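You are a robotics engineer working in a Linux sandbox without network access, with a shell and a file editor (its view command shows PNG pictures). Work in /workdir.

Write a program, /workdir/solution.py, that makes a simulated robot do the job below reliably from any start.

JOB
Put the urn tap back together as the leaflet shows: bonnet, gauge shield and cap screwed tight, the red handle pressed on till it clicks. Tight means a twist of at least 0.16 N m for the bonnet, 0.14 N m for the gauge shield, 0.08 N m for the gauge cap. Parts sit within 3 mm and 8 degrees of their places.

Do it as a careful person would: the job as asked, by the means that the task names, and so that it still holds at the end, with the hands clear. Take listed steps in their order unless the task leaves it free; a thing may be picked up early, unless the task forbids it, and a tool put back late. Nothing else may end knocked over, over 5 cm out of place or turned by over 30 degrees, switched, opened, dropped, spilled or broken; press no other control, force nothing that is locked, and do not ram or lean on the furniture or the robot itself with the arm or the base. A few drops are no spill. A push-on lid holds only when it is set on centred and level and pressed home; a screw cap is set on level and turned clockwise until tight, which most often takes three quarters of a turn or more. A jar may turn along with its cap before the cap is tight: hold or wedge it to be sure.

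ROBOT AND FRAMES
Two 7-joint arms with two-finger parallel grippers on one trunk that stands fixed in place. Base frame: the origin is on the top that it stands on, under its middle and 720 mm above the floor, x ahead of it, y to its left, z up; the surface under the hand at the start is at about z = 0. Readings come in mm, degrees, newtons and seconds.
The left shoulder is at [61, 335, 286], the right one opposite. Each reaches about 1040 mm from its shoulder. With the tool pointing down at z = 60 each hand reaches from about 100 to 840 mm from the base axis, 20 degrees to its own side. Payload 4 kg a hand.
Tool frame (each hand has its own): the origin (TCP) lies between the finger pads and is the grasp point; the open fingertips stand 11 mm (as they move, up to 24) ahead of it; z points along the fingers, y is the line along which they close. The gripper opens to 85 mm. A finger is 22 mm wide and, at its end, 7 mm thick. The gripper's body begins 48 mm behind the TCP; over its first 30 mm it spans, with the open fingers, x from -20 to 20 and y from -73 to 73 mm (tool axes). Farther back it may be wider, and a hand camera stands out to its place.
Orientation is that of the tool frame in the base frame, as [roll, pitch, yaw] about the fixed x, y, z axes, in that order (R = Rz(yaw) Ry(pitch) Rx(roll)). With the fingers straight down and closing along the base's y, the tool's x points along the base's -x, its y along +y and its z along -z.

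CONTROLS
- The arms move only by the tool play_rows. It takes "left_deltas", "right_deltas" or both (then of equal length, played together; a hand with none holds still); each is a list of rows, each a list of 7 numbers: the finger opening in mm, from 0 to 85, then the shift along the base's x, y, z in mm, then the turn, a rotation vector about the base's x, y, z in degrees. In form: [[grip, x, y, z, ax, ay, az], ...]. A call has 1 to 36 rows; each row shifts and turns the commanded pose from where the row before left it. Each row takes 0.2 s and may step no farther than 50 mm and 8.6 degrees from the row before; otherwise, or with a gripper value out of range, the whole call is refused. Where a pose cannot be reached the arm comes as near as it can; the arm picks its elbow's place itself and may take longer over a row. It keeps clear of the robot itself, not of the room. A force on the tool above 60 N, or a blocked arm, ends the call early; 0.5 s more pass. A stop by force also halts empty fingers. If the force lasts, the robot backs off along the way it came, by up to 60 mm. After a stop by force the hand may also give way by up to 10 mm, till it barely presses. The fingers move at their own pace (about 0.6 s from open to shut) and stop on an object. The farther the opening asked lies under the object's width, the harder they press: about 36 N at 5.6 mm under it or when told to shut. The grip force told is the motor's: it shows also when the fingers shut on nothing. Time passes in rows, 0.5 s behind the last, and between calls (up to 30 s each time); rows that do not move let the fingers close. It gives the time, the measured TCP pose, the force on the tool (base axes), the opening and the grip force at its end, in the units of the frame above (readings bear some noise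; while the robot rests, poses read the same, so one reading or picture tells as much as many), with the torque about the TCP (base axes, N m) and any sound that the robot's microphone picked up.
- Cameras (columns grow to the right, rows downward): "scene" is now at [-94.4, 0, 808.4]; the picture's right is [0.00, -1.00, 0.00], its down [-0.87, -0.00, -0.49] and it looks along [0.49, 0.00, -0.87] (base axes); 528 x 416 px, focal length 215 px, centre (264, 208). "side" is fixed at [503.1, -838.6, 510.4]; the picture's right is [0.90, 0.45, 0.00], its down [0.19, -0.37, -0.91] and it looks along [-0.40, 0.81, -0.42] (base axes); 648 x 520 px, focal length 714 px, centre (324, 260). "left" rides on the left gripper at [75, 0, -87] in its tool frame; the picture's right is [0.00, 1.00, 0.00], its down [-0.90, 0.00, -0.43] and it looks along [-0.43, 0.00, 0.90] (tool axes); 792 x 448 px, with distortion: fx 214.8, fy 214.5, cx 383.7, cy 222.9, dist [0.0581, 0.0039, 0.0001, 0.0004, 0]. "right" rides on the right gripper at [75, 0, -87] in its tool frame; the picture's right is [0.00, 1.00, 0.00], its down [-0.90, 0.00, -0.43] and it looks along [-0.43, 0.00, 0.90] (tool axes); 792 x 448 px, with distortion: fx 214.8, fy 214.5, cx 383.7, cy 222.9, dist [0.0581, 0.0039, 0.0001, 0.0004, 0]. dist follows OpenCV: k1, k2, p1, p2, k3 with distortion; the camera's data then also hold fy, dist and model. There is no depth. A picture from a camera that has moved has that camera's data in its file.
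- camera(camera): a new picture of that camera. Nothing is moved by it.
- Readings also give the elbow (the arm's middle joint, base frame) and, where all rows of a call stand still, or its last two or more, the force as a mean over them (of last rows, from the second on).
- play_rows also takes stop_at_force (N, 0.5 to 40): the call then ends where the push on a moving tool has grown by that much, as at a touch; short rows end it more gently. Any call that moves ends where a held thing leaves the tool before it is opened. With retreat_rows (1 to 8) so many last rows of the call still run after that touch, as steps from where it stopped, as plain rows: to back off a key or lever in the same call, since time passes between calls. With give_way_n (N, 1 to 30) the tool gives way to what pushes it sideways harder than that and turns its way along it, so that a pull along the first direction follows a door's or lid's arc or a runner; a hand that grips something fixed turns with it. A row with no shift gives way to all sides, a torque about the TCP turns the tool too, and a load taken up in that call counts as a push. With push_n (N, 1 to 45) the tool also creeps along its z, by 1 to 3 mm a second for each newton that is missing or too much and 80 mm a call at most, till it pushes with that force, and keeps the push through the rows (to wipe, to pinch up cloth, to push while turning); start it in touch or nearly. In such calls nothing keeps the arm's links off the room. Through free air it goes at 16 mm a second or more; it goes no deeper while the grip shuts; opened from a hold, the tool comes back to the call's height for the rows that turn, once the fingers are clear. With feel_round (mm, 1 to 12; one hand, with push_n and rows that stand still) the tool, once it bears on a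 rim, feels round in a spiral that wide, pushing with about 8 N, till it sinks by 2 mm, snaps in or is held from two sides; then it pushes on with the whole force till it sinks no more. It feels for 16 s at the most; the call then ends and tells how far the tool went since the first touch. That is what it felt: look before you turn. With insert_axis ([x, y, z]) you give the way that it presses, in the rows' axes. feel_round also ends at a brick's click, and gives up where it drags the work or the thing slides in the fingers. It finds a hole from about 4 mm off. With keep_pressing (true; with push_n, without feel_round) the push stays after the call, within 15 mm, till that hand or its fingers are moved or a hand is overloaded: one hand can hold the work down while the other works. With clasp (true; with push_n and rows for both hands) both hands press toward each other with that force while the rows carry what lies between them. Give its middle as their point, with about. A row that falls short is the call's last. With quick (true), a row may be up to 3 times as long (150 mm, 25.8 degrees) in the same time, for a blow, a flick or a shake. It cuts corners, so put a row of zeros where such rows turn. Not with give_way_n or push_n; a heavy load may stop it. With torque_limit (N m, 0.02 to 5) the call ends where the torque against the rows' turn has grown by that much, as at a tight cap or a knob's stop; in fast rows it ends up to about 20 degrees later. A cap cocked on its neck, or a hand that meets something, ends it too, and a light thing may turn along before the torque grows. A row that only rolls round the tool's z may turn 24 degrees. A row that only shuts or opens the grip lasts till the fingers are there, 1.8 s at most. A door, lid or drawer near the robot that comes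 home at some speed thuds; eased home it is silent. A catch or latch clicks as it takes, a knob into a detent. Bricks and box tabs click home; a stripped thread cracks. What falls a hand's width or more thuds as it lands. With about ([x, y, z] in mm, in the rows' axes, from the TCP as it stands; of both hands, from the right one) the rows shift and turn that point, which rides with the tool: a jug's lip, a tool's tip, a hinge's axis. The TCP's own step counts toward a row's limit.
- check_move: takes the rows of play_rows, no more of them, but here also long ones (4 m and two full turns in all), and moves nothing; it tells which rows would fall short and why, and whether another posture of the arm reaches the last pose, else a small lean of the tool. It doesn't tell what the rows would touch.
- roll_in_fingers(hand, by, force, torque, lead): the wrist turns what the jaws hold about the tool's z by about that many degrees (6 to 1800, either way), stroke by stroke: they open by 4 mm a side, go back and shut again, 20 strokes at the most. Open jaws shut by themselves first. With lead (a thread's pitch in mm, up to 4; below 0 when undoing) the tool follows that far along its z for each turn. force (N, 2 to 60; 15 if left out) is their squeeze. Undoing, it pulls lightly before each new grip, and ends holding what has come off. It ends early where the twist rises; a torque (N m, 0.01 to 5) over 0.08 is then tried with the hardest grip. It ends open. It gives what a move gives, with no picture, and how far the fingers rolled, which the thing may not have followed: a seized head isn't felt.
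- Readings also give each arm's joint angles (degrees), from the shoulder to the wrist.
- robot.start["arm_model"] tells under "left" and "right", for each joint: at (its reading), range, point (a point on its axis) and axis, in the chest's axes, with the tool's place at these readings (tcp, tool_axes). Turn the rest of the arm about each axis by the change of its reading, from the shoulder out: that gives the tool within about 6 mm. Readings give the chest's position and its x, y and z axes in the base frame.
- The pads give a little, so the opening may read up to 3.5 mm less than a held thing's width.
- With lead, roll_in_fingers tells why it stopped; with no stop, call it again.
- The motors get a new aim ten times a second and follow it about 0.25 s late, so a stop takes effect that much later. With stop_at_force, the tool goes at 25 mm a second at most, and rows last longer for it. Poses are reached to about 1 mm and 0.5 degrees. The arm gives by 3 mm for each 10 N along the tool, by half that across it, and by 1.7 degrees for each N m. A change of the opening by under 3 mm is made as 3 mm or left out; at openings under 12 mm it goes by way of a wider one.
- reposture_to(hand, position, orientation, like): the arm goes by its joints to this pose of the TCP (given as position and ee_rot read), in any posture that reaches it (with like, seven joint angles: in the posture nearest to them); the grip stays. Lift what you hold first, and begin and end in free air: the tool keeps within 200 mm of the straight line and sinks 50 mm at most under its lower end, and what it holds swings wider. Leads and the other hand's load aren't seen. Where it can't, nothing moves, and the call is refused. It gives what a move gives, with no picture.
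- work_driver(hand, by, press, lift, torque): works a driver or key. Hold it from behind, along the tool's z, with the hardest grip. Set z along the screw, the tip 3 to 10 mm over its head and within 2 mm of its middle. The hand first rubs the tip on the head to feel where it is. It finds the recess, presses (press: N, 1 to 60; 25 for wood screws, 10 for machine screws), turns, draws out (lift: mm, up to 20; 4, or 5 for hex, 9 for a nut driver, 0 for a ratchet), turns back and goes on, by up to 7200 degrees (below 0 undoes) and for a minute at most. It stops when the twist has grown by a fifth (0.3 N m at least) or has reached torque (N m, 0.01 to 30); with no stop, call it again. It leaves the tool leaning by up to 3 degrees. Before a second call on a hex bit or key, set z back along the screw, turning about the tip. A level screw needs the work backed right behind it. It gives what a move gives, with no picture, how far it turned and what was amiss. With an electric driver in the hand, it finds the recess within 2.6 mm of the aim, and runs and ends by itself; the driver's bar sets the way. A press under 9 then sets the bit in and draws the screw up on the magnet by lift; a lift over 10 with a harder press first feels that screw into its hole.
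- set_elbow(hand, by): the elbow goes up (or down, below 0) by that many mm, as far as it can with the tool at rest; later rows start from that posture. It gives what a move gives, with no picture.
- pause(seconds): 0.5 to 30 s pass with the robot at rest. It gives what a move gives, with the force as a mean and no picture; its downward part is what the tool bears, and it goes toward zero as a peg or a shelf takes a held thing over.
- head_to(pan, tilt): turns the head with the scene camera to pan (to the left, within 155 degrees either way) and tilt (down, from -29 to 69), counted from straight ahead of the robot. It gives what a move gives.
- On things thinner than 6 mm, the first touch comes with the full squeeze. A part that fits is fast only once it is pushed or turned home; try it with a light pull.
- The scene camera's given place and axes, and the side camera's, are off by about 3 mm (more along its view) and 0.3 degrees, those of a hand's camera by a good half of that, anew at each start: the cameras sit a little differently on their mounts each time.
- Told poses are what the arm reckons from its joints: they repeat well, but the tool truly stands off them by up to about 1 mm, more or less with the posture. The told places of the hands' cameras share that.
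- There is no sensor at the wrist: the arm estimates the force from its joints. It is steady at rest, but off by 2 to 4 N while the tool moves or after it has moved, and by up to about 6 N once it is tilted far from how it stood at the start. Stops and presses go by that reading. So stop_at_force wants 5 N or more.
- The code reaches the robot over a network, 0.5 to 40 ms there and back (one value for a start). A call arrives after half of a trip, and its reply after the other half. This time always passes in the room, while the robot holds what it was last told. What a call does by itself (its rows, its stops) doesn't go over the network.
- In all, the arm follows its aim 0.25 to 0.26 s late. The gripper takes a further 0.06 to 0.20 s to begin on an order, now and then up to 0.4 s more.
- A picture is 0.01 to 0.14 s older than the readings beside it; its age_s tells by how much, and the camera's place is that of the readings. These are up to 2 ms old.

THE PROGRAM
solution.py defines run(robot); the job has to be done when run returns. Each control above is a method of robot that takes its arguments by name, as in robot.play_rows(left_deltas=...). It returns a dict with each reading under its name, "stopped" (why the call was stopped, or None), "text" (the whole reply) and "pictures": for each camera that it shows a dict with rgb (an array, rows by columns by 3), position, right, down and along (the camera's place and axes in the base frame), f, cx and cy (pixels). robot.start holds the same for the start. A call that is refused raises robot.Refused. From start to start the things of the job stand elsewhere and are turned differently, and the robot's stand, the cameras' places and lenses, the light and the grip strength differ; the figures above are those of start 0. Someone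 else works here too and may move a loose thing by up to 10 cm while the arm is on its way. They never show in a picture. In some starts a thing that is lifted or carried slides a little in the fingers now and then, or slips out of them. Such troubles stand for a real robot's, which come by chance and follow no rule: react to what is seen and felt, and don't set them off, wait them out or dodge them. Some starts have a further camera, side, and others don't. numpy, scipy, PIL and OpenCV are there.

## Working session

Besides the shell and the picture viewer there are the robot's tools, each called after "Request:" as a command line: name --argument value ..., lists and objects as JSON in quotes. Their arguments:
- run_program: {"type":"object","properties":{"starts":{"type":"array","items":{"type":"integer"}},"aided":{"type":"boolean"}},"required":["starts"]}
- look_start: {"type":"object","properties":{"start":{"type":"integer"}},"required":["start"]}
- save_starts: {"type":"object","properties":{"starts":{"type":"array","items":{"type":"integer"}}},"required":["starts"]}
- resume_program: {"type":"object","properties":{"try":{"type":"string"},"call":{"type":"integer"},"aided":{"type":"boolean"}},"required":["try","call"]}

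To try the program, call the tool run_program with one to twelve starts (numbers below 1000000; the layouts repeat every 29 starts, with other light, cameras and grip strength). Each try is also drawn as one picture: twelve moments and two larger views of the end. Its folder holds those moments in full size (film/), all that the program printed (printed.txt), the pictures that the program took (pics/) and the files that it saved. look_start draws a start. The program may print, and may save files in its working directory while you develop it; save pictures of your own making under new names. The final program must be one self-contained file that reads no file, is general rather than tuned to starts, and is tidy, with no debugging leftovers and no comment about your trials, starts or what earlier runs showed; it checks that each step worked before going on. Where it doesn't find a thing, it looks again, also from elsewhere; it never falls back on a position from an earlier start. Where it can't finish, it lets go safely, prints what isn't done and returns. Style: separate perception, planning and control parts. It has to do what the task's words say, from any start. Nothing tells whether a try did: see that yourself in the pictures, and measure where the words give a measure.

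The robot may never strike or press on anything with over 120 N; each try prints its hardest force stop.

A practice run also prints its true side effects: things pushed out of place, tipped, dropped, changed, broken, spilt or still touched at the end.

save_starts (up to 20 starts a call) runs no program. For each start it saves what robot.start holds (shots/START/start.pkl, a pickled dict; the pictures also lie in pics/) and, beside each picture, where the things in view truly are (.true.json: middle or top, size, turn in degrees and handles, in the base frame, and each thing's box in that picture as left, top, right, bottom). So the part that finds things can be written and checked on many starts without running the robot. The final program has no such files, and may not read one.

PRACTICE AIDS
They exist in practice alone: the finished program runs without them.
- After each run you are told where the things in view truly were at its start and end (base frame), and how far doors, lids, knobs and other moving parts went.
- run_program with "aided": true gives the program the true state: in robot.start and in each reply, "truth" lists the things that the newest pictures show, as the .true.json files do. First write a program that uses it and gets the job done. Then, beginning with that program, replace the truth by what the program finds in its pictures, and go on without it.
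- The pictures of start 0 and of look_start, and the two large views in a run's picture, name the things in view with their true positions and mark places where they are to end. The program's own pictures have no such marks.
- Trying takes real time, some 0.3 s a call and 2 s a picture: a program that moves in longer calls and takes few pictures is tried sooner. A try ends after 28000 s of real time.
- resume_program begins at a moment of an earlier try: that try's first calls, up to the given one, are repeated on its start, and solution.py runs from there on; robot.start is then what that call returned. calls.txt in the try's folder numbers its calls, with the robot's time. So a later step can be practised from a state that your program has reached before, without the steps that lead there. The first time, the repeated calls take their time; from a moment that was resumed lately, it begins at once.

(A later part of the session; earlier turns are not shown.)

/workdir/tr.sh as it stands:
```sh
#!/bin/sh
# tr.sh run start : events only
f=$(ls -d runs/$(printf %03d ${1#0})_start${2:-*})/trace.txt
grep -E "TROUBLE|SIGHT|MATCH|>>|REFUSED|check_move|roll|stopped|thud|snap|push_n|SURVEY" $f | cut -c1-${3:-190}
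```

Request:
run_program --starts '[54,55,56,57,58,59,60,61,62,63,64,65]'

```text
start 54: the program ran to its end; ended at 1278 s after 725 calls; force stops 0; side effects: none; picture: runs/057_start54/film.png
truly, at the start (base frame, mm): seat cup middle [148.0, -108.0, 11.0], turned 139.0 degrees; valve stem middle [372.0, 216.0, 26.0], turned -170.0 degrees; valve spring middle [87.0, -64.0, 8.0], turned 99.0 degrees; gauge seal middle [388.0, -356.0, 4.0], turned -162.0 degrees; sight tube middle [229.0, 73.0, 54.0], turned -106.0 degrees; bonnet middle [121.0, 166.0, 21.0], turned -19.0 degrees; tap handle middle [204.0, 206.0, 9.0], turned 131.0 degrees; gauge shield middle [42.0, 212.0, 14.0], turned 35.0 degrees; gauge cap middle [99.0, -168.0, 8.0], turned -90.0 degrees; leaflet middle [453.0, -59.0, 133.0], turned -91.0 degrees; spacer bush middle [336.0, -403.0, 8.0], turned -91.0 degrees; wash jet middle [268.0, -410.0, 17.0], turned -91.0 degrees; draining block middle [236.0, 97.0, 9.0], turned -106.0 degrees; wash jet middle [223.0, -409.0, 17.0], turned -91.0 degrees; wash jet middle [267.0, -454.0, 17.0], turned -91.0 degrees; thrust washer middle [335.0, -468.0, 3.0], turned -91.0 degrees
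truly, at the end (base frame, mm): seat cup middle [230.0, -11.0, 69.0], turned 107.0 degrees; valve stem middle [230.0, -11.0, 92.0], turned 143.0 degrees; valve spring middle [230.0, -12.0, 92.0], turned 81.0 degrees; gauge seal middle [229.0, -79.0, 70.0], turned -117.0 degrees; sight tube middle [229.0, -80.0, 124.0], turned -107.0 degrees; bonnet middle [230.0, -11.0, 85.0], turned -49.0 degrees; tap handle middle [230.0, -11.0, 132.0], turned -90.0 degrees; gauge shield middle [229.0, -79.0, 130.0], turned 23.0 degrees; gauge cap middle [229.0, -79.0, 180.0], turned -119.0 degrees; leaflet middle [506.0, -710.0, 133.0], turned -91.0 degrees; wash arm middle [280.0, -707.0, 13.0], turned -91.0 degrees; rinse arm middle [352.0, -708.0, 10.0], turned -91.0 degrees; folded blue t-shirt middle [160.0, 542.0, 31.0], turned -89.0 degrees; folded blue t-shirt middle [161.0, 534.0, 10.0], turned -92.0 degrees; wash jet middle [267.0, -454.0, 17.0], turned -91.0 degrees; thrust washer middle [335.0, -468.0, 3.0], turned -91.0 degrees
valve spring: it could not be got into a good grip
calls 725 t 1278.2 cpu 122

start 55: the program ran to its end; ended at 1659 s after 897 calls; force stops 0; side effects: none; picture: runs/057_start55/film.png
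truly, at the start (base frame, mm): seat cup middle [200.0, -289.0, 11.0], turned -51.0 degrees; valve stem middle [226.0, 245.0, 26.0], turned 48.0 degrees; valve spring middle [99.0, -187.0, 8.0], turned 159.0 degrees; gauge seal middle [116.0, -145.0, 4.0], turned -73.0 degrees; sight tube middle [253.0, 94.0, 54.0], turned -107.0 degrees; bonnet middle [36.0, 190.0, 21.0], turned 87.0 degrees; tap handle middle [143.0, 209.0, 9.0], turned -166.0 degrees; gauge shield middle [121.0, 106.0, 14.0], turned 160.0 degrees; gauge cap middle [81.0, -239.0, 8.0], turned -174.0 degrees; thrust washer middle [335.0, -468.0, 3.0], turned -91.0 degrees; spacer bush middle [335.0, -403.0, 8.0], turned -91.0 degrees; wash jet middle [267.0, -454.0, 17.0], turned -91.0 degrees; leaflet middle [449.0, -87.0, 133.0], turned -87.0 degrees; wash jet middle [267.0, -410.0, 17.0], turned -91.0 degrees; leaflet middle [505.0, -710.0, 133.0], turned -91.0 degrees; wash jet middle [222.0, -453.0, 17.0], turned -91.0 degrees
truly, at the end (base frame, mm): seat cup middle [230.0, -12.0, 69.0], turned -44.0 degrees; valve stem middle [230.0, -12.0, 92.0], turned 33.0 degrees; valve spring middle [230.0, -12.0, 92.0], turned 161.0 degrees; gauge seal middle [229.0, -80.0, 70.0], turned -32.0 degrees; sight tube middle [229.0, -80.0, 124.0], turned -122.0 degrees; bonnet middle [230.0, -12.0, 85.0], turned 13.0 degrees; tap handle middle [230.0, -12.0, 132.0], turned -90.0 degrees; gauge shield middle [229.0, -80.0, 130.0], turned 63.0 degrees; gauge cap middle [229.0, -80.0, 180.0], turned 117.0 degrees; leaflet middle [505.0, -710.0, 133.0], turned -91.0 degrees; wash arm middle [280.0, -707.0, 13.0], turned -91.0 degrees; rinse arm middle [352.0, -708.0, 10.0], turned -91.0 degrees; folded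 blue t-shirt middle [160.0, 542.0, 31.0], turned -89.0 degrees; folded blue t-shirt middle [161.0, 534.0, 10.0], turned -92.0 degrees; wash jet middle [267.0, -454.0, 17.0], turned -91.0 degrees; thrust washer middle [335.0, -468.0, 3.0], turned -91.0 degrees
tap handle: it has slipped out of the fingers
gauge shield: it has slipped out of the fingers
gauge shield: it has slipped out of the fingers
calls 897 t 1658.7 cpu 150

start 56: the program ran to its end; ended at 830 s after 523 calls; force stops 0; side effects: none; picture: runs/057_start56/film.png
truly, at the start (base frame, mm): seat cup middle [83.0, -217.0, 11.0], turned -13.0 degrees; valve stem middle [198.0, 184.0, 26.0], turned 14.0 degrees; valve spring middle [197.0, -146.0, 8.0], turned 160.0 degrees; gauge seal middle [100.0, 6.0, 4.0], turned -39.0 degrees; sight tube middle [241.0, 224.0, 54.0], turned -79.0 degrees; bonnet middle [146.0, -71.0, 21.0], turned 52.0 degrees; tap handle middle [34.0, 142.0, 9.0], turned 9.0 degrees; gauge shield middle [352.0, 313.0, 14.0], turned -47.0 degrees; gauge cap middle [147.0, 86.0, 8.0], turned -41.0 degrees; leaflet middle [453.0, 12.0, 133.0], turned -91.0 degrees; draining block middle [236.0, 248.0, 9.0], turned -79.0 degrees; spacer bush middle [336.0, -332.0, 8.0], turned -91.0 degrees; wash jet middle [267.0, -339.0, 17.0], turned -91.0 degrees; wash jet middle [222.0, -339.0, 17.0], turned -91.0 degrees
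truly, at the end (base frame, mm): seat cup middle [230.0, 59.0, 69.0], turned -75.0 degrees; valve stem middle [206.0, 234.0, 7.0], turned -9.0 degrees; valve spring middle [197.0, -146.0, 8.0], turned 160.0 degrees; gauge seal middle [100.0, 6.0, 4.0], turned -39.0 degrees; sight tube middle [241.0, 224.0, 54.0], turned -79.0 degrees; bonnet middle [146.0, -71.0, 21.0], turned 52.0 degrees; tap handle middle [34.0, 142.0, 9.0], turned 9.0 degrees; gauge shield middle [352.0, 313.0, 14.0], turned -47.0 degrees; gauge cap middle [147.0, 86.0, 8.0], turned -41.0 degrees; leaflet middle [506.0, -639.0, 133.0], turned -91.0 degrees; wash arm middle [280.0, -636.0, 13.0], turned -91.0 degrees; rinse arm middle [352.0, -637.0, 10.0], turned -91.0 degrees; folded blue t-shirt middle [160.0, 613.0, 31.0], turned -89.0 degrees; folded blue t-shirt middle [161.0, 604.0, 10.0], turned -92.0 degrees; clean-out stopper middle [260.0, -933.0, 17.0], turned -91.0 degrees; nozzle block middle [216.0, -911.0, 8.0], turned -91.0 degrees
valve stem: it has slipped out of the fingers
valve stem: no hand can get at it
valve stem: no hand can get at it
valve stem: no hand can get at it
valve stem: no hand can get at it
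valve stem: no hand can get at it
valve stem: no hand can get at it
valve stem: no hand can get at it
valve stem: no hand can get at it
valve stem: no hand can get at it
valve stem: no hand can get at it
valve stem: no hand can get at it
valve stem: no hand can get at it
Not done: valve stem, valve spring, bonnet, tap handle, gauge seal, sight tube, gauge shield, gauge cap
calls 523 t 829.6 cpu 212

start 57: the program ran to its end; ended at 1280 s after 695 calls; force stops 0; side effects: none; picture: runs/057_start57/film.png
truly, at the start (base frame, mm): seat cup middle [140.0, -121.0, 11.0], turned -159.0 degrees; valve stem middle [198.0, 305.0, 26.0], turned -138.0 degrees; valve spring middle [103.0, -27.0, 8.0], turned -2.0 degrees; gauge seal middle [186.0, -204.0, 4.0], turned -51.0 degrees; sight tube middle [291.0, 192.0, 54.0], turned -79.0 degrees; bonnet middle [335.0, 359.0, 21.0], turned -36.0 degrees; tap handle middle [55.0, 160.0, 9.0], turned 167.0 degrees; gauge shield middle [138.0, 84.0, 14.0], turned 150.0 degrees; gauge cap middle [278.0, -190.0, 8.0], turned -141.0 degrees; leaflet middle [453.0, 12.0, 133.0], turned -91.0 degrees; spacer bush middle [336.0, -332.0, 8.0], turned -91.0 degrees; thrust washer middle [335.0, -397.0, 3.0], turned -91.0 degrees; wash jet middle [267.0, -339.0, 17.0], turned -91.0 degrees; wash jet middle [267.0, -383.0, 17.0], turned -91.0 degrees; wash jet middle [222.0, -339.0, 17.0], turned -91.0 degrees; draining block middle [287.0, 217.0, 9.0], turned -79.0 degrees
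truly, at the end (base frame, mm): seat cup middle [230.0, 60.0, 69.0], turned -132.0 degrees; valve stem middle [230.0, 59.0, 92.0], turned -153.0 degrees; valve spring middle [230.0, 58.0, 92.0], turned 14.0 degrees; gauge seal middle [230.0, -9.0, 70.0], turned -33.0 degrees; sight tube middle [229.0, -9.0, 124.0], turned -80.0 degrees; bonnet middle [230.0, 59.0, 85.0], turned -155.0 degrees; tap handle middle [230.0, 59.0, 132.0], turned -91.0 degrees; gauge shield middle [229.0, -9.0, 130.0], turned 145.0 degrees; gauge cap middle [229.0, -9.0, 180.0], turned -170.0 degrees; leaflet middle [506.0, -639.0, 133.0], turned -91.0 degrees; wash arm middle [280.0, -636.0, 13.0], turned -91.0 degrees; rinse arm middle [352.0, -637.0, 10.0], turned -91.0 degrees; folded blue t-shirt middle [160.0, 613.0, 31.0], turned -89.0 degrees; folded blue t-shirt middle [161.0, 604.0, 10.0], turned -92.0 degrees; clean-out stopper middle [260.0, -933.0, 17.0], turned -91.0 degrees; nozzle block middle [216.0, -911.0, 8.0], turned -91.0 degrees
valve spring: it could not be got into a good grip
calls 695 t 1280.2 cpu 123

start 58: the program ran to its end; ended at 1172 s after 609 calls; force stops 0; side effects: none; picture: runs/057_start58/film.png
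truly, at the start (base frame, mm): seat cup middle [189.0, -318.0, 11.0], turned 25.0 degrees; valve stem middle [200.0, 214.0, 26.0], turned -23.0 degrees; valve spring middle [101.0, -91.0, 8.0], turned -131.0 degrees; gauge seal middle [194.0, -164.0, 4.0], turned -141.0 degrees; sight tube middle [284.0, 138.0, 54.0], turned -91.0 degrees; bonnet middle [179.0, -99.0, 21.0], turned -130.0 degrees; tap handle middle [218.0, 79.0, 9.0], turned 73.0 degrees; gauge shield middle [403.0, 322.0, 14.0], turned -158.0 degrees; gauge cap middle [247.0, -179.0, 8.0], turned 151.0 degrees; leaflet middle [541.0, -674.0, 133.0], turned -91.0 degrees; leaflet middle [489.0, -24.0, 133.0], turned -91.0 degrees; thrust washer middle [370.0, -432.0, 3.0], turned -91.0 degrees; spacer bush middle [371.0, -367.0, 8.0], turned -91.0 degrees; wash jet middle [302.0, -419.0, 17.0], turned -91.0 degrees; wash jet middle [303.0, -375.0, 17.0], turned -91.0 degrees; rinse arm middle [387.0, -673.0, 10.0], turned -91.0 degrees
truly, at the end (base frame, mm): seat cup middle [266.0, 23.0, 69.0], turned 36.0 degrees; valve stem middle [265.0, 24.0, 92.0], turned -39.0 degrees; valve spring middle [267.0, 24.0, 92.0], turned -84.0 degrees; gauge seal middle [264.0, -44.0, 70.0], turned -168.0 degrees; sight tube middle [264.0, -44.0, 124.0], turned -106.0 degrees; bonnet middle [266.0, 24.0, 85.0], turned -158.0 degrees; tap handle middle [265.0, 24.0, 132.0], turned -91.0 degrees; gauge shield middle [265.0, -44.0, 130.0], turned 157.0 degrees; gauge cap middle [265.0, -44.0, 180.0], turned 167.0 degrees; wash arm middle [315.0, -672.0, 13.0], turned -91.0 degrees; folded blue t-shirt middle [195.0, 578.0, 31.0], turned -89.0 degrees; rinse arm middle [387.0, -673.0, 10.0], turned -91.0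 degrees; leaflet middle [541.0, -674.0, 133.0], turned -91.0 degrees; folded blue t-shirt middle [196.0, 569.0, 10.0], turned -92.0 degrees; wash jet middle [302.0, -419.0, 17.0], turned -91.0 degrees; wash jet middle [257.0, -418.0, 17.0], turned -91.0 degrees
seat cup: it has slipped out of the fingers
seat cup: it has slipped out of the fingers
calls 609 t 1172.0 cpu 85

start 59: the program ran to its end; ended at 1125 s after 596 calls; force stops 0; side effects: none; picture: runs/057_start59/film.png
truly, at the start (base frame, mm): seat cup middle [139.0, -278.0, 11.0], turned 48.0 degrees; valve stem middle [287.0, 371.0, 26.0], turned -10.0 degrees; valve spring middle [188.0, -254.0, 8.0], turned -48.0 degrees; gauge seal middle [108.0, -183.0, 4.0], turned -5.0 degrees; sight tube middle [269.0, 217.0, 54.0], turned -83.0 degrees; bonnet middle [168.0, 145.0, 21.0], turned 90.0 degrees; tap handle middle [143.0, 291.0, 9.0], turned -16.0 degrees; gauge shield middle [66.0, 89.0, 14.0], turned 133.0 degrees; gauge cap middle [291.0, -221.0, 8.0], turned 3.0 degrees; leaflet middle [452.0, 6.0, 133.0], turned -93.0 degrees; draining block middle [266.0, 242.0, 9.0], turned -83.0 degrees; spacer bush middle [335.0, -332.0, 8.0], turned -91.0 degrees; wash jet middle [267.0, -339.0, 17.0], turned -91.0 degrees; wash jet middle [267.0, -383.0, 17.0], turned -91.0 degrees; wash jet middle [222.0, -339.0, 17.0], turned -91.0 degrees; thrust washer middle [335.0, -397.0, 3.0], turned -91.0 degrees
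truly, at the end (base frame, mm): seat cup middle [230.0, 59.0, 69.0], turned -28.0 degrees; valve stem middle [230.0, 59.0, 92.0], turned -71.0 degrees; valve spring middle [230.0, 59.0, 92.0], turned -37.0 degrees; gauge seal middle [230.0, -8.0, 70.0], turned -4.0 degrees; sight tube middle [230.0, -9.0, 124.0], turned -99.0 degrees; bonnet middle [230.0, 59.0, 85.0], turned 60.0 degrees; tap handle middle [230.0, 59.0, 132.0], turned -91.0 degrees; gauge shield middle [229.0, -9.0, 130.0], turned -5.0 degrees; gauge cap middle [229.0, -9.0, 180.0], turned 70.0 degrees; leaflet middle [505.0, -639.0, 133.0], turned -91.0 degrees; wash arm middle [280.0, -636.0, 13.0], turned -91.0 degrees; rinse arm middle [352.0, -637.0, 10.0], turned -91.0 degrees; folded blue t-shirt middle [160.0, 613.0, 31.0], turned -89.0 degrees; folded blue t-shirt middle [161.0, 604.0, 10.0], turned -92.0 degrees; clean-out stopper middle [260.0, -933.0, 17.0], turned -91.0 degrees; nozzle block middle [215.0, -911.0, 8.0], turned -91.0 degrees
calls 596 t 1125.4 cpu 76

start 60: the program ran to its end; ended at 2166 s after 1160 calls; force stops 0; side effects: none; picture: runs/057_start60/film.png
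truly, at the start (base frame, mm): seat cup middle [215.0, -286.0, 11.0], turned -13.0 degrees; valve stem middle [50.0, 244.0, 26.0], turned 76.0 degrees; valve spring middle [46.0, -108.0, 8.0], turned 123.0 degrees; gauge seal middle [229.0, -237.0, 4.0], turned 96.0 degrees; sight tube middle [199.0, 159.0, 54.0], turned -61.0 degrees; bonnet middle [96.0, -35.0, 21.0], turned 92.0 degrees; tap handle middle [137.0, 74.0, 9.0], turned 117.0 degrees; gauge shield middle [263.0, 309.0, 14.0], turned -37.0 degrees; gauge cap middle [120.0, -195.0, 8.0], turned 96.0 degrees; leaflet middle [454.0, -76.0, 133.0], turned -92.0 degrees; leaflet middle [506.0, -710.0, 133.0], turned -91.0 degrees; thrust washer middle [335.0, -468.0, 3.0], turned -91.0 degrees; spacer bush middle [336.0, -403.0, 8.0], turned -91.0 degrees; wash jet middle [267.0, -454.0, 17.0], turned -91.0 degrees; wash jet middle [268.0, -410.0, 17.0], turned -91.0 degrees; rinse arm middle [352.0, -708.0, 10.0], turned -91.0 degrees
truly, at the end (base frame, mm): seat cup middle [230.0, -11.0, 69.0], turned 14.0 degrees; valve stem middle [230.0, -11.0, 92.0], turned 91.0 degrees; valve spring middle [231.0, -10.0, 92.0], turned -134.0 degrees; gauge seal middle [230.0, -79.0, 70.0], turned 113.0 degrees; sight tube middle [230.0, -80.0, 124.0], turned -76.0 degrees; bonnet middle [230.0, -11.0, 85.0], turned 122.0 degrees; tap handle middle [230.0, -11.0, 132.0], turned 90.0 degrees; gauge shield middle [229.0, -79.0, 130.0], turned 26.0 degrees; gauge cap middle [229.0, -79.0, 180.0], turned 67.0 degrees; leaflet middle [506.0, -710.0, 133.0], turned -91.0 degrees; wash arm middle [280.0, -707.0, 13.0], turned -91.0 degrees; rinse arm middle [352.0, -708.0, 10.0], turned -91.0 degrees; folded blue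 t-shirt middle [160.0, 542.0, 31.0], turned -89.0 degrees; folded blue t-shirt middle [161.0, 534.0, 10.0], turned -92.0 degrees; wash jet middle [267.0, -454.0, 17.0], turned -91.0 degrees; thrust washer middle [335.0, -468.0, 3.0], turned -91.0 degrees
valve spring: it has slid in the fingers
bonnet: it could not be got into a good grip
bonnet: it could not be got into a good grip
calls 1160 t 2165.9 cpu 275

start 61: the program ran to its end; ended at 1089 s after 570 calls; force stops 0; side effects: none; picture: runs/057_start61/film.png
truly, at the start (base frame, mm): seat cup middle [171.0, -274.0, 11.0], turned 87.0 degrees; valve stem middle [176.0, 183.0, 26.0], turned -158.0 degrees; valve spring middle [135.0, -222.0, 8.0], turned -135.0 degrees; gauge seal middle [342.0, -315.0, 4.0], turned 152.0 degrees; sight tube middle [254.0, 126.0, 54.0], turned -94.0 degrees; bonnet middle [122.0, 235.0, 21.0], turned -122.0 degrees; tap handle middle [134.0, 112.0, 9.0], turned -129.0 degrees; gauge shield middle [95.0, 51.0, 14.0], turned 140.0 degrees; gauge cap middle [82.0, -142.0, 8.0], turned -160.0 degrees; leaflet middle [453.0, -59.0, 133.0], turned -91.0 degrees; wash jet middle [268.0, -410.0, 17.0], turned -91.0 degrees; spacer bush middle [336.0, -403.0, 8.0], turned -91.0 degrees; wash jet middle [223.0, -409.0, 17.0], turned -91.0 degrees; wash jet middle [267.0, -454.0, 17.0], turned -91.0 degrees; wash jet middle [222.0, -453.0, 17.0], turned -91.0 degrees; wash jet middle [178.0, -409.0, 17.0], turned -91.0 degrees
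truly, at the end (base frame, mm): seat cup middle [231.0, -11.0, 69.0], turned 101.0 degrees; valve stem middle [231.0, -11.0, 92.0], turned 172.0 degrees; valve spring middle [231.0, -11.0, 92.0], turned -135.0 degrees; gauge seal middle [230.0, -79.0, 70.0], turned 126.0 degrees; sight tube middle [230.0, -79.0, 124.0], turned -94.0 degrees; bonnet middle [230.0, -11.0, 85.0], turned -166.0 degrees; tap handle middle [231.0, -11.0, 132.0], turned 89.0 degrees; gauge shield middle [229.0, -79.0, 130.0], turned -118.0 degrees; gauge cap middle [229.0, -79.0, 180.0], turned -160.0 degrees; leaflet middle [506.0, -710.0, 133.0], turned -91.0 degrees; wash arm middle [280.0, -707.0, 13.0], turned -91.0 degrees; rinse arm middle [352.0, -708.0, 10.0], turned -91.0 degrees; folded blue t-shirt middle [160.0, 542.0, 31.0], turned -89.0 degrees; folded blue t-shirt middle [161.0, 534.0, 10.0], turned -92.0 degrees; wash jet middle [267.0, -454.0, 17.0], turned -91.0 degrees; thrust washer middle [335.0, -468.0, 3.0], turned -91.0 degrees
calls 570 t 1089.1 cpu 75

start 62: the program ran to its end; ended at 1269 s after 695 calls; force stops 0; side effects: none; picture: runs/057_start62/film.png
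truly, at the start (base frame, mm): seat cup middle [154.0, -350.0, 11.0], turned -117.0 degrees; valve stem middle [140.0, 186.0, 26.0], turned 105.0 degrees; valve spring middle [330.0, -289.0, 8.0], turned 108.0 degrees; gauge seal middle [147.0, -197.0, 4.0], turned -110.0 degrees; sight tube middle [239.0, 111.0, 54.0], turned -77.0 degrees; bonnet middle [228.0, 294.0, 21.0], turned 49.0 degrees; tap handle middle [335.0, 226.0, 9.0], turned -40.0 degrees; gauge shield middle [181.0, 39.0, 14.0], turned 87.0 degrees; gauge cap middle [125.0, -86.0, 8.0], turned 122.0 degrees; leaflet middle [453.0, -59.0, 133.0], turned -91.0 degrees; spacer bush middle [336.0, -403.0, 8.0], turned -91.0 degrees; thrust washer middle [335.0, -468.0, 3.0], turned -91.0 degrees; wash jet middle [268.0, -410.0, 17.0], turned -91.0 degrees; wash jet middle [267.0, -454.0, 17.0], turned -91.0 degrees; leaflet middle [506.0, -710.0, 133.0], turned -91.0 degrees; wash jet middle [223.0, -409.0, 17.0], turned -91.0 degrees
truly, at the end (base frame, mm): seat cup middle [230.0, -12.0, 69.0], turned 137.0 degrees; valve stem middle [230.0, -12.0, 92.0], turned 107.0 degrees; valve spring middle [230.0, -12.0, 92.0], turned 166.0 degrees; gauge seal middle [229.0, -80.0, 70.0], turned -26.0 degrees; sight tube middle [229.0, -80.0, 124.0], turned -93.0 degrees; bonnet middle [230.0, -11.0, 85.0], turned 34.0 degrees; tap handle middle [230.0, -12.0, 132.0], turned 90.0 degrees; gauge shield middle [229.0, -79.0, 130.0], turned -48.0 degrees; gauge cap middle [229.0, -79.0, 180.0], turned 153.0 degrees; leaflet middle [506.0, -710.0, 133.0], turned -91.0 degrees; wash arm middle [280.0, -707.0, 13.0], turned -91.0 degrees; rinse arm middle [352.0, -708.0, 10.0], turned -91.0 degrees; folded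 blue t-shirt middle [160.0, 542.0, 31.0], turned -89.0 degrees; folded blue t-shirt middle [161.0, 534.0, 10.0], turned -92.0 degrees; wash jet middle [267.0, -454.0, 17.0], turned -91.0 degrees; thrust washer middle [335.0, -468.0, 3.0], turned -91.0 degrees
gauge seal: it does not sit in its place
calls 695 t 1269.2 cpu 92

start 63: the program ran to its end; ended at 1282 s after 672 calls; force stops 0; side effects: none; picture: runs/057_start63/film.png
truly, at the start (base frame, mm): seat cup middle [87.0, 5.0, 11.0], turned 155.0 degrees; valve stem middle [292.0, 305.0, 26.0], turned 44.0 degrees; valve spring middle [132.0, -141.0, 8.0], turned -18.0 degrees; gauge seal middle [140.0, 55.0, 4.0], turned -134.0 degrees; sight tube middle [255.0, 156.0, 54.0], turned -99.0 degrees; bonnet middle [153.0, 155.0, 21.0], turned 139.0 degrees; tap handle middle [83.0, 202.0, 9.0], turned -11.0 degrees; gauge shield middle [196.0, 281.0, 14.0], turned -45.0 degrees; gauge cap middle [338.0, -247.0, 8.0], turned 19.0 degrees; leaflet middle [453.0, 11.0, 133.0], turned -91.0 degrees; draining block middle [259.0, 181.0, 9.0], turned -99.0 degrees; spacer bush middle [335.0, -332.0, 8.0], turned -91.0 degrees; wash jet middle [267.0, -339.0, 17.0], turned -91.0 degrees; wash jet middle [222.0, -339.0, 17.0], turned -91.0 degrees
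truly, at the end (base frame, mm): seat cup middle [230.0, 59.0, 69.0], turned 135.0 degrees; valve stem middle [230.0, 59.0, 92.0], turned 31.0 degrees; valve spring middle [230.0, 59.0, 92.0], turned 14.0 degrees; gauge seal middle [229.0, -9.0, 70.0], turned -121.0 degrees; sight tube middle [230.0, -9.0, 124.0], turned -108.0 degrees; bonnet middle [230.0, 59.0, 85.0], turned 124.0 degrees; tap handle middle [230.0, 59.0, 132.0], turned 90.0 degrees; gauge shield middle [229.0, -9.0, 130.0], turned 35.0 degrees; gauge cap middle [229.0, -9.0, 180.0], turned 47.0 degrees; leaflet middle [505.0, -639.0, 133.0], turned -91.0 degrees; wash arm middle [280.0, -636.0, 13.0], turned -91.0 degrees; rinse arm middle [352.0, -637.0, 10.0], turned -91.0 degrees; folded blue t-shirt middle [160.0, 613.0, 31.0], turned -89.0 degrees; folded blue t-shirt middle [161.0, 604.0, 10.0], turned -92.0 degrees; clean-out stopper middle [260.0, -933.0, 17.0], turned -91.0 degrees; nozzle block middle [215.0, -911.0, 8.0], turned -91.0 degrees
tap handle: it has slipped out of the fingers
calls 672 t 1282.4 cpu 98

start 64: the program ran to its end; ended at 1256 s after 671 calls; force stops 0; side effects: none; picture: runs/057_start64/film.png
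truly, at the start (base frame, mm): seat cup middle [62.0, -127.0, 11.0], turned 77.0 degrees; valve stem middle [181.0, 155.0, 26.0], turned 26.0 degrees; valve spring middle [151.0, -183.0, 8.0], turned -127.0 degrees; gauge seal middle [303.0, -302.0, 4.0], turned -96.0 degrees; sight tube middle [260.0, 171.0, 54.0], turned -110.0 degrees; bonnet middle [83.0, 71.0, 21.0], turned -40.0 degrees; tap handle middle [108.0, 229.0, 9.0], turned 64.0 degrees; gauge shield middle [255.0, 321.0, 14.0], turned 51.0 degrees; gauge cap middle [213.0, -195.0, 8.0], turned -145.0 degrees; leaflet middle [453.0, 12.0, 133.0], turned -91.0 degrees; spacer bush middle [336.0, -332.0, 8.0], turned -91.0 degrees; thrust washer middle [335.0, -397.0, 3.0], turned -91.0 degrees; wash jet middle [267.0, -339.0, 17.0], turned -91.0 degrees; draining block middle [269.0, 194.0, 9.0], turned -110.0 degrees; wash jet middle [267.0, -383.0, 17.0], turned -91.0 degrees; wash jet middle [222.0, -339.0, 17.0], turned -91.0 degrees
truly, at the end (base frame, mm): seat cup middle [230.0, 60.0, 69.0], turned 105.0 degrees; valve stem middle [230.0, 60.0, 92.0], turned 25.0 degrees; valve spring middle [230.0, 59.0, 92.0], turned -138.0 degrees; gauge seal middle [230.0, -9.0, 70.0], turned -23.0 degrees; sight tube middle [230.0, -9.0, 124.0], turned -129.0 degrees; bonnet middle [230.0, 59.0, 85.0], turned 139.0 degrees; tap handle middle [230.0, 60.0, 132.0], turned -91.0 degrees; gauge shield middle [229.0, -9.0, 130.0], turned 65.0 degrees; gauge cap middle [229.0, -9.0, 180.0], turned -131.0 degrees; leaflet middle [506.0, -639.0, 133.0], turned -91.0 degrees; wash arm middle [280.0, -636.0, 13.0], turned -91.0 degrees; rinse arm middle [352.0, -637.0, 10.0], turned -91.0 degrees; folded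 blue t-shirt middle [160.0, 613.0, 31.0], turned -89.0 degrees; folded blue t-shirt middle [161.0, 604.0, 10.0], turned -92.0 degrees; clean-out stopper middle [260.0, -933.0, 17.0], turned -91.0 degrees; nozzle block middle [216.0, -911.0, 8.0], turned -91.0 degrees
bonnet: it has slipped out of the fingers
calls 671 t 1256.3 cpu 101

start 65: the program ran to its end; ended at 1214 s after 680 calls; force stops 0; side effects: none; picture: runs/057_start65/film.png
truly, at the start (base frame, mm): seat cup middle [141.0, -188.0, 11.0], turned -163.0 degrees; valve stem middle [104.0, -127.0, 26.0], turned 105.0 degrees; valve spring middle [305.0, -290.0, 8.0], turned 43.0 degrees; gauge seal middle [266.0, -320.0, 4.0], turned -133.0 degrees; sight tube middle [291.0, 144.0, 54.0], turned -64.0 degrees; bonnet middle [356.0, 200.0, 21.0], turned 63.0 degrees; tap handle middle [184.0, 133.0, 9.0], turned 179.0 degrees; gauge shield middle [33.0, 173.0, 14.0], turned 110.0 degrees; gauge cap middle [128.0, -266.0, 8.0], turned -104.0 degrees; leaflet middle [454.0, -76.0, 133.0], turned -91.0 degrees; leaflet middle [506.0, -710.0, 133.0], turned -91.0 degrees; thrust washer middle [335.0, -468.0, 3.0], turned -91.0 degrees; spacer bush middle [336.0, -403.0, 8.0], turned -91.0 degrees; wash jet middle [267.0, -454.0, 17.0], turned -91.0 degrees; wash jet middle [268.0, -410.0, 17.0], turned -91.0 degrees; wash jet middle [222.0, -453.0, 17.0], turned -91.0 degrees
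truly, at the end (base frame, mm): seat cup middle [230.0, -11.0, 69.0], turned -149.0 degrees; valve stem middle [230.0, -12.0, 92.0], turned 134.0 degrees; valve spring middle [230.0, -11.0, 92.0], turned 116.0 degrees; gauge seal middle [230.0, -79.0, 70.0], turned -98.0 degrees; sight tube middle [229.0, -80.0, 124.0], turned -65.0 degrees; bonnet middle [230.0, -11.0, 85.0], turned 33.0 degrees; tap handle middle [230.0, -12.0, 132.0], turned -91.0 degrees; gauge shield middle [229.0, -79.0, 130.0], turned -37.0 degrees; gauge cap middle [229.0, -79.0, 180.0], turned -148.0 degrees; leaflet middle [506.0, -710.0, 133.0], turned -91.0 degrees; wash arm middle [280.0, -707.0, 13.0], turned -91.0 degrees; rinse arm middle [352.0, -708.0, 10.0], turned -91.0 degrees; folded blue t-shirt middle [160.0, 542.0, 31.0], turned -89.0 degrees; folded blue t-shirt middle [161.0, 534.0, 10.0], turned -92.0 degrees; wash jet middle [267.0, -454.0, 17.0], turned -91.0 degrees; thrust washer middle [335.0, -468.0, 3.0], turned -91.0 degrees
calls 680 t 1214.4 cpu 87
```

```bash
cd /workdir; for s in 54 57; do echo "--- $s"; sh tr.sh 057 $s 130 | grep -v check_move | sed -n '/=== spring/,/>> lower/p' | head -50; grep -A9 SURVEY runs/057_start$s/trace.txt | grep "  spring"; done
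```

```text
--- 54
141  186.2 >> assemble =================== spring
146  196.2 >> take left cost 5.2 lean 19
147  196.2 E15 SIGHT 0.2s spring [ 87.9 -63.1   7.1] tilt 90 yaw -40
150  200.2 >> take left cost 5.5 lean 40
151  200.2 E16 SIGHT 0.4s spring [ 86.2 -62.8   7.3] tilt 90 yaw -41
153  202.3 E17 SIGHT 0.6s spring [ 81.6 -59.7   7.2] tilt 90 yaw -131
157  213.5 >> take left cost 6.9 lean 50
158  213.5 E18 SIGHT 0.3s spring [ 86.2 -64.1   7.1] tilt 90 yaw -127
160  216.1 >> take left cost 6.7 lean 50
161  216.1 E19 SIGHT 0.4s spring [ 91.2 -59.5   6.9] tilt 90 yaw 141
165  227.4 >> take left cost 6.9 lean 40
166  227.4 E20 SIGHT 0.2s spring [ 82.4 -61.    7.1] tilt 90 yaw -41
168  230.2 >> take left cost 5.5 lean 40
169  230.2 E21 SIGHT 0.4s spring [ 83.9 -61.8   7. ] tilt 90 yaw -24
172  234.4 >> take left cost 10.3 lean 20
173  234.4 E22 SIGHT 0.5s spring [ 84.7 -62.5   7.5] tilt 90 yaw -25
175  236.7 E23 SIGHT 0.5s spring [ 84.3 -62.8   7.3] tilt 90 yaw -24
181  245.7 >> set_down 
182  245.7 E24 SIGHT_LOAD 0.1s spring slid True 0.35 0.66 held [ 0.4  0.1 25. ] ax [ 53.9  -0.  -19.3] | [ 98.3 -69.5  52.3] tilt 
187  250.0 E25 SIGHT_LOAD 0.1s spring slid False 0.45 0.39 held [ 0.4  0.1 25. ] ax [ 53.9  -0.  -19.3] | [ 170.2 -200.4   42.3] t
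191  255.6 !! TROUBLE in assemble it could not be got into a good grip
191  255.6 >> recover 
193  257.4 >> assemble =================== spring
193  257.4 >> survey 
229  307.7 E26 SURVEY 11.0s wall 702.5 tap (array([229.5, -11. ,   0.4]), np.float64(-90.8)) block [235.7  96.8   0.2]
234  333.1 >> take left cost 1.1 lean 0
235  333.1 E27 SIGHT 0.1s spring [ 172.2 -202.8    8.2] tilt 0 yaw -0
237  335.1 E28 SIGHT 0.4s spring [ 172.3 -202.8    8. ] tilt 0 yaw -0
247  350.1 >> lower 
      spring [ 85.6 -64.9   8.1] tilt 0 yaw 0
      spring [ 170.8 -204.5    8.2] tilt 0 yaw 0
--- 57
145  200.6 >> assemble =================== spring
153  227.1 >> take left cost 5.2 lean 19
154  227.1 E19 SIGHT 0.2s spring [102.1 -25.8   8. ] tilt 0 yaw -0
156  229.0 E20 SIGHT 0.4s spring [102.7 -28.9   7.1] tilt 90 yaw -53
160  235.3 >> take left cost 5.9 lean 40
161  235.3 E21 SIGHT 0.5s spring [102.2 -25.9   8.1] tilt 0 yaw -53
164  241.2 >> take left cost 5.2 lean 19
165  241.2 E22 SIGHT 0.5s spring [104.  -26.9   6.7] tilt 90 yaw -139
169  248.4 >> take left cost 14.1 lean 31
170  248.4 E23 SIGHT 0.6s spring [101.2 -25.3   6.9] tilt 90 yaw 132
175  260.0 >> take left cost 5.6 lean 40
176  260.0 E24 SIGHT 0.6s spring [102.9 -25.8   8.2] tilt 0 yaw -48
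179  266.1 >> take left cost 5.2 lean 19
180  266.1 E25 SIGHT 0.5s spring [103.  -26.    7.1] tilt 90 yaw -136
183  272.6 >> take left cost 12.4 lean 30
184  272.6 E26 SIGHT 0.5s spring [100.2 -24.7   7.1] tilt 90 yaw -45
184  272.6 !! TROUBLE in assemble it could not be got into a good grip
184  272.6 >> recover 
185  274.0 >> assemble =================== spring
185  274.0 >> survey 
222  324.9 E27 SURVEY 12.1s wall 702.5 tap (array([230. ,  58.6,   0.2]), np.float64(-90.7)) block [285.8 217.7   0.6]
226  352.6 >> take left cost 5.2 lean 19
227  352.6 E28 SIGHT 0.2s spring [103.4 -25.9   8. ] tilt 0 yaw 0
229  354.5 E29 SIGHT 0.5s spring [103.3 -26.    8. ] tilt 0 yaw 0
235  364.0 >> set_down 
236  364.0 E30 SIGHT_LOAD 0.1s spring slid False 0.49 0.48 held [ 8.   0.  27.5] ax [-18.4   0.  -54.3] | [116.2 -32.8  55.1] tilt
241  369.4 E31 SIGHT_LOAD 0.1s spring slid False 0.54 0.58 held [ 8.   0.  27.5] ax [-18.4   0.  -54.3] | [ 140.2 -139.6   42.9] t
248  378.6 >> take left cost 0.5 lean 0
249  378.6 E32 SIGHT 0.1s spring [ 140.6 -139.3    8.2] tilt 0 yaw -0
251  380.7 E33 SIGHT 0.4s spring [ 140.6 -139.3    8. ] tilt 0 yaw -0
261  396.3 >> lower 
      spring [101.1 -25.3   8.1] tilt 0 yaw -0
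      spring [100.5 -27.2   8. ] tilt 0 yaw 0
```

```bash
cd /workdir && sh tr.sh 057 60 110 | grep -v check_move | sed -n '/=== bonnet/,/>> lower/p' | grep -v SIGHT_LOAD | head -64; echo; sh tr.sh 057 62 150 | grep -v check_move | sed -n '/=== seal/,/=== tube/p' | head -40
```

```text
249  343.7 >> assemble =================== bonnet
253  349.7 >> take right cost 3.1 lean 0
254  349.7 E31 SIGHT 0.3s bonnet [ 97.2 -36.   20.5] tilt 0 yaw 0
256  351.9 E32 SIGHT 2.0s bonnet none
256  351.9 >> survey 
292  402.7 E33 SURVEY 10.6s wall 702.5 tap (array([230.6, -13. ,  -0.2]), np.float64(-90.8)) block [186.7 180.
296  424.9 >> take right cost 3.1 lean 0
297  424.9 E34 SIGHT 0.3s bonnet [ 96.8 -36.1  20.4] tilt 0 yaw 0
299  427.1 E35 SIGHT 2.0s bonnet [-72.4 -69.1  20. ] tilt 90 yaw -24
309  461.1 >> take left cost 12.6 lean 42
310  461.1 E36 SIGHT 1.1s bonnet none
310  461.1 >> survey 
347  514.0 E37 SURVEY 10.9s wall 702.5 tap (array([230.6, -13. ,  -0.2]), np.float64(-90.8)) block [186.7 180.
351  536.5 >> take right cost 3.1 lean 0
352  536.5 E38 SIGHT 0.3s bonnet [ 96.9 -35.7  20.5] tilt 0 yaw 0
354  538.7 E39 SIGHT 2.1s bonnet none
354  538.7 >> survey 
390  589.1 E40 SURVEY 11.1s wall 702.5 tap (array([230.6, -13. ,  -0.2]), np.float64(-90.8)) block [186.4 180.
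394  612.0 >> take right cost 3.1 lean 0
395  612.0 E41 SIGHT 0.3s bonnet [ 97.1 -36.1  20.6] tilt 0 yaw 0
397  614.2 E42 SIGHT 2.1s bonnet none
397  614.2 >> survey 
433  666.2 E43 SURVEY 10.9s wall 702.5 tap (array([230.6, -13. ,  -0.2]), np.float64(-90.8)) block [186.5 180.
437  689.0 >> take right cost 3.1 lean 0
438  689.0 E44 SIGHT 0.3s bonnet [ 96.8 -36.2  20.7] tilt 0 yaw 0
440  691.2 E45 SIGHT 2.0s bonnet none
440  691.2 >> survey 
476  741.4 E46 SURVEY 10.7s wall 702.5 tap (array([230.6, -13. ,  -0.2]), np.float64(-90.8)) block [186.5 180.
480  764.0 >> take right cost 3.1 lean 0
481  764.0 E47 SIGHT 0.2s bonnet [ 97.  -36.   20.4] tilt 0 yaw 0
483  766.2 E48 SIGHT 2.0s bonnet none
483  766.2 !! TROUBLE in assemble it could not be got into a good grip
483  766.2 >> recover 
485  770.0 >> assemble =================== bonnet
485  770.0 >> survey 
521  816.9 E49 SURVEY 10.5s wall 702.5 tap (array([230.6, -13. ,  -0.2]), np.float64(-90.8)) block [186.5 180.
525  839.3 >> take right cost 3.0 lean 0
526  839.3 E50 SIGHT 0.2s bonnet [ 97.  -36.1  20.6] tilt 0 yaw 0
528  841.4 E51 SIGHT 1.9s bonnet [-71.1 -68.8  20. ] tilt 90 yaw -24
538  880.2 >> take left cost 11.5 lean 42
539  880.2 E52 SIGHT 1.1s bonnet none
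539  880.2 >> survey 
577  933.0 E53 SURVEY 10.5s wall 702.5 tap (array([230.6, -13. ,  -0.2]), np.float64(-90.8)) block [187.1 179.
581  955.5 >> take right cost 3.0 lean 0
582  955.5 E54 SIGHT 0.2s bonnet [ 97.1 -35.9  20.6] tilt 0 yaw 0
584  957.6 E55 SIGHT 1.9s bonnet [-72.8 -69.6  20. ] tilt 90 yaw -24
594  992.8 >> take left cost 12.4 lean 42
595  992.8 E56 SIGHT 1.1s bonnet none
595  992.8 >> survey 
632 1046.9 E57 SURVEY 11.8s wall 702.5 tap (array([230.6, -13. ,  -0.2]), np.float64(-90.8)) block [186.5 180.
636 1070.6 >> take right cost 3.1 lean 0
637 1070.6 E58 SIGHT 0.3s bonnet [ 97.1 -35.8  20.5] tilt 0 yaw 0
639 1072.8 E59 SIGHT 2.2s bonnet none
639 1072.8 >> survey 
675 1122.2 E60 SURVEY 11.8s wall 702.5 tap (array([230.6, -13. ,  -0.2]), np.float64(-90.8)) block [186.8 180.
679 1145.8 >> take right cost 3.1 lean 0
680 1145.8 E61 SIGHT 0.3s bonnet [ 97.  -35.9  20.7] tilt 0 yaw 0
682 1148.0 E62 SIGHT 2.2s bonnet none
682 1148.0 >> survey 
718 1198.6 E63 SURVEY 11.6s wall 702.5 tap (array([230.6, -13. ,  -0.2]), np.float64(-90.8)) block [186.3 180.
722 1222.0 >> take right cost 3.0 lean 0
723 1222.0 E64 SIGHT 0.3s bonnet [ 97.2 -36.   20.6] tilt 0 yaw 0
725 1224.2 E65 SIGHT 2.2s bonnet none
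725 1224.2 !! TROUBLE in assemble it could not be got into a good grip

367  655.4 >> assemble =================== seal
372  663.6 >> take left cost 1.3 lean 0
373  663.6 E48 SIGHT 0.1s seal [ 146.9 -197.     4.3] tilt 0 yaw -0
375  665.6 E49 SIGHT 0.4s seal [ 146.7 -197.1    3.9] tilt 0 yaw 0
385  680.2 >> lower 
386  680.2 E50 SIGHT_LOAD 0.1s seal slid False 0.37 0.40 held [ 0.4 -0.  28. ] ax [ -0.3  -0.  -57.3] | [177.3 -24.5 151.2] tilt 0 yaw 29
388  682.4 E51 SIGHT_LOAD 0.1s seal slid False 0.35 0.41 held [ 0.4 -0.  28. ] ax [ -0.3  -0.  -57.3] | [229.2 -78.6 121.1] tilt 0 yaw 29
388  682.4 E52 SIGHT_TARGET 0.2s meets [228.9 -79.4  90.4] rests [228.9 -79.4  86.7] tap [229.3 -11.6   0.4]
406  696.3 E53 SIGHT_LOAD 0.1s seal slid False 0.39 0.40 held [ 0.4 -0.  28. ] ax [ -0.3  -0.  -57.3] | [228.8 -79.4  92.3] tilt 0 yaw 29
411  702.0 >> lower 
412  702.0 E54 SIGHT_LOAD 0.1s seal slid False 0.28 0.42 held [ 0.4 -0.  28. ] ax [ -0.3  -0.  -57.3] | [176.2 -25.8 152. ] tilt 0 yaw 29
414  704.2 E55 SIGHT_LOAD 0.1s seal slid False 0.26 0.46 held [ 0.4 -0.  28. ] ax [ -0.3  -0.  -57.3] | [228.3 -79.6 122. ] tilt 0 yaw 29
414  704.2 E56 SIGHT_TARGET 0.2s meets [228.8 -79.5  90.1] rests [228.8 -79.5  86.4] tap [229.4 -11.8   0.2]
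424  712.3 E57 SIGHT_LOAD 0.1s seal slid False 0.40 0.36 held [ 0.4 -0.  28. ] ax [ -0.3  -0.  -57.3] | [228.6 -78.7  91.5] tilt 0 yaw 29
426  714.4 >> inspect 
433  720.1 MATCH score 0.70 col 0.76 off [-0.1  1.   4. ] | [228.5 -78.6  90.3] tilt 2 yaw -91
433  720.1 E58 SIGHT_FITTED 0.2s seal False | [228.5 -78.6  90.3] tilt 2 yaw -91
440  728.6 MATCH score 0.70 col 0.73 off [0.3 1.4 3.9] | [229.  -78.3  90.2] tilt 0 yaw -91
440  728.6 E59 SIGHT_FITTED 0.2s seal False | [229.  -78.3  90.2] tilt 0 yaw -91
440  728.6 !! TROUBLE in assemble it does not sit in its place
440  728.6 >> recover 
441  729.5 >> assemble =================== seal
441  729.5 >> take_back 
451  746.5 >> set_down 
452  746.5 E60 SIGHT_LOAD 0.1s seal slid False 0.27 0.44 held [-0.8 -0.  29.9] ax [ -0.    0.  -57.3] | [227.4 -79.3 108.8] tilt 0 yaw -91
457  751.7 E61 SIGHT_LOAD 0.1s seal slid False 0.26 0.41 held [-0.8 -0.  29.9] ax [ -0.    0.  -57.3] | [ 289.1 -199.9   38.4] tilt 0 yaw -91
466  762.7 >> take left cost 1.0 lean 0
467  762.7 E62 SIGHT 0.1s seal [ 290.3 -201.     4.2] tilt 0 yaw -90
469  764.9 E63 SIGHT 0.4s seal [ 290.5 -200.9    3.8] tilt 0 yaw -90
478  778.6 >> lower 
479  778.6 E64 SIGHT_LOAD 0.1s seal slid False 0.45 0.46 held [ 0.1  0.  28.5] ax [ -0.1  -0.  -57.3] | [176.1 -25.5 152.3] tilt 0 yaw -46
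481  780.8 E65 SIGHT_LOAD 0.1s seal slid False 0.50 0.43 held [ 0.1  0.  28.5] ax [ -0.1  -0.  -57.3] | [228.5 -79.5 122.2] tilt 0 yaw -46
481  780.8 E66 SIGHT_TARGET 0.2s meets [228.9 -79.4  90.3] rests [228.9 -79.4  86.6] tap [229.4 -11.7   0.3]
490  789.4 l play (7, array([ 0. ,  0. , -6.3])) {'stop_at_force': 6.0} -> [230. -80. 117.] F [-0.3 -0.4  1.6] w 12.5 16.8 q [49, 35, -28, 102, 20, 48
491  789.4 E67 SIGHT_LOAD 0.1s seal slid False 0.40 0.49 held [ 0.1  0.  28.5] ax [ -0.1  -0.  -57.3] | [230.  -80.1  92.5] tilt 0 yaw -46
496  794.9 >> lower 
497  794.9 E68 SIGHT_LOAD 0.1s seal slid False 0.46 0.47 held [ 0.1  0.  28.5] ax [ -0.1  -0.  -57.3] | [175.5 -25.6 152.2] tilt 0 yaw -46
499  797.1 E69 SIGHT_LOAD 0.1s seal slid False 0.58 0.56 held [ 0.1  0.  28.5] ax [ -0.1  -0.  -57.3] | [227.7 -78.7 122.2] tilt 0 yaw -46
499  797.1 E70 SIGHT_TARGET 0.3s meets [228.6 -79.2  89.6] rests [228.6 -79.2  85.9] tap [229.4 -11.2  -0.3]
516  810.7 E71 SIGHT_LOAD 0.1s seal slid False 0.52 0.52 held [ 0.1  0.  28.5] ax [ -0.1  -0.  -57.3] | [227.8 -79.   90. ] tilt 0 yaw -46
```

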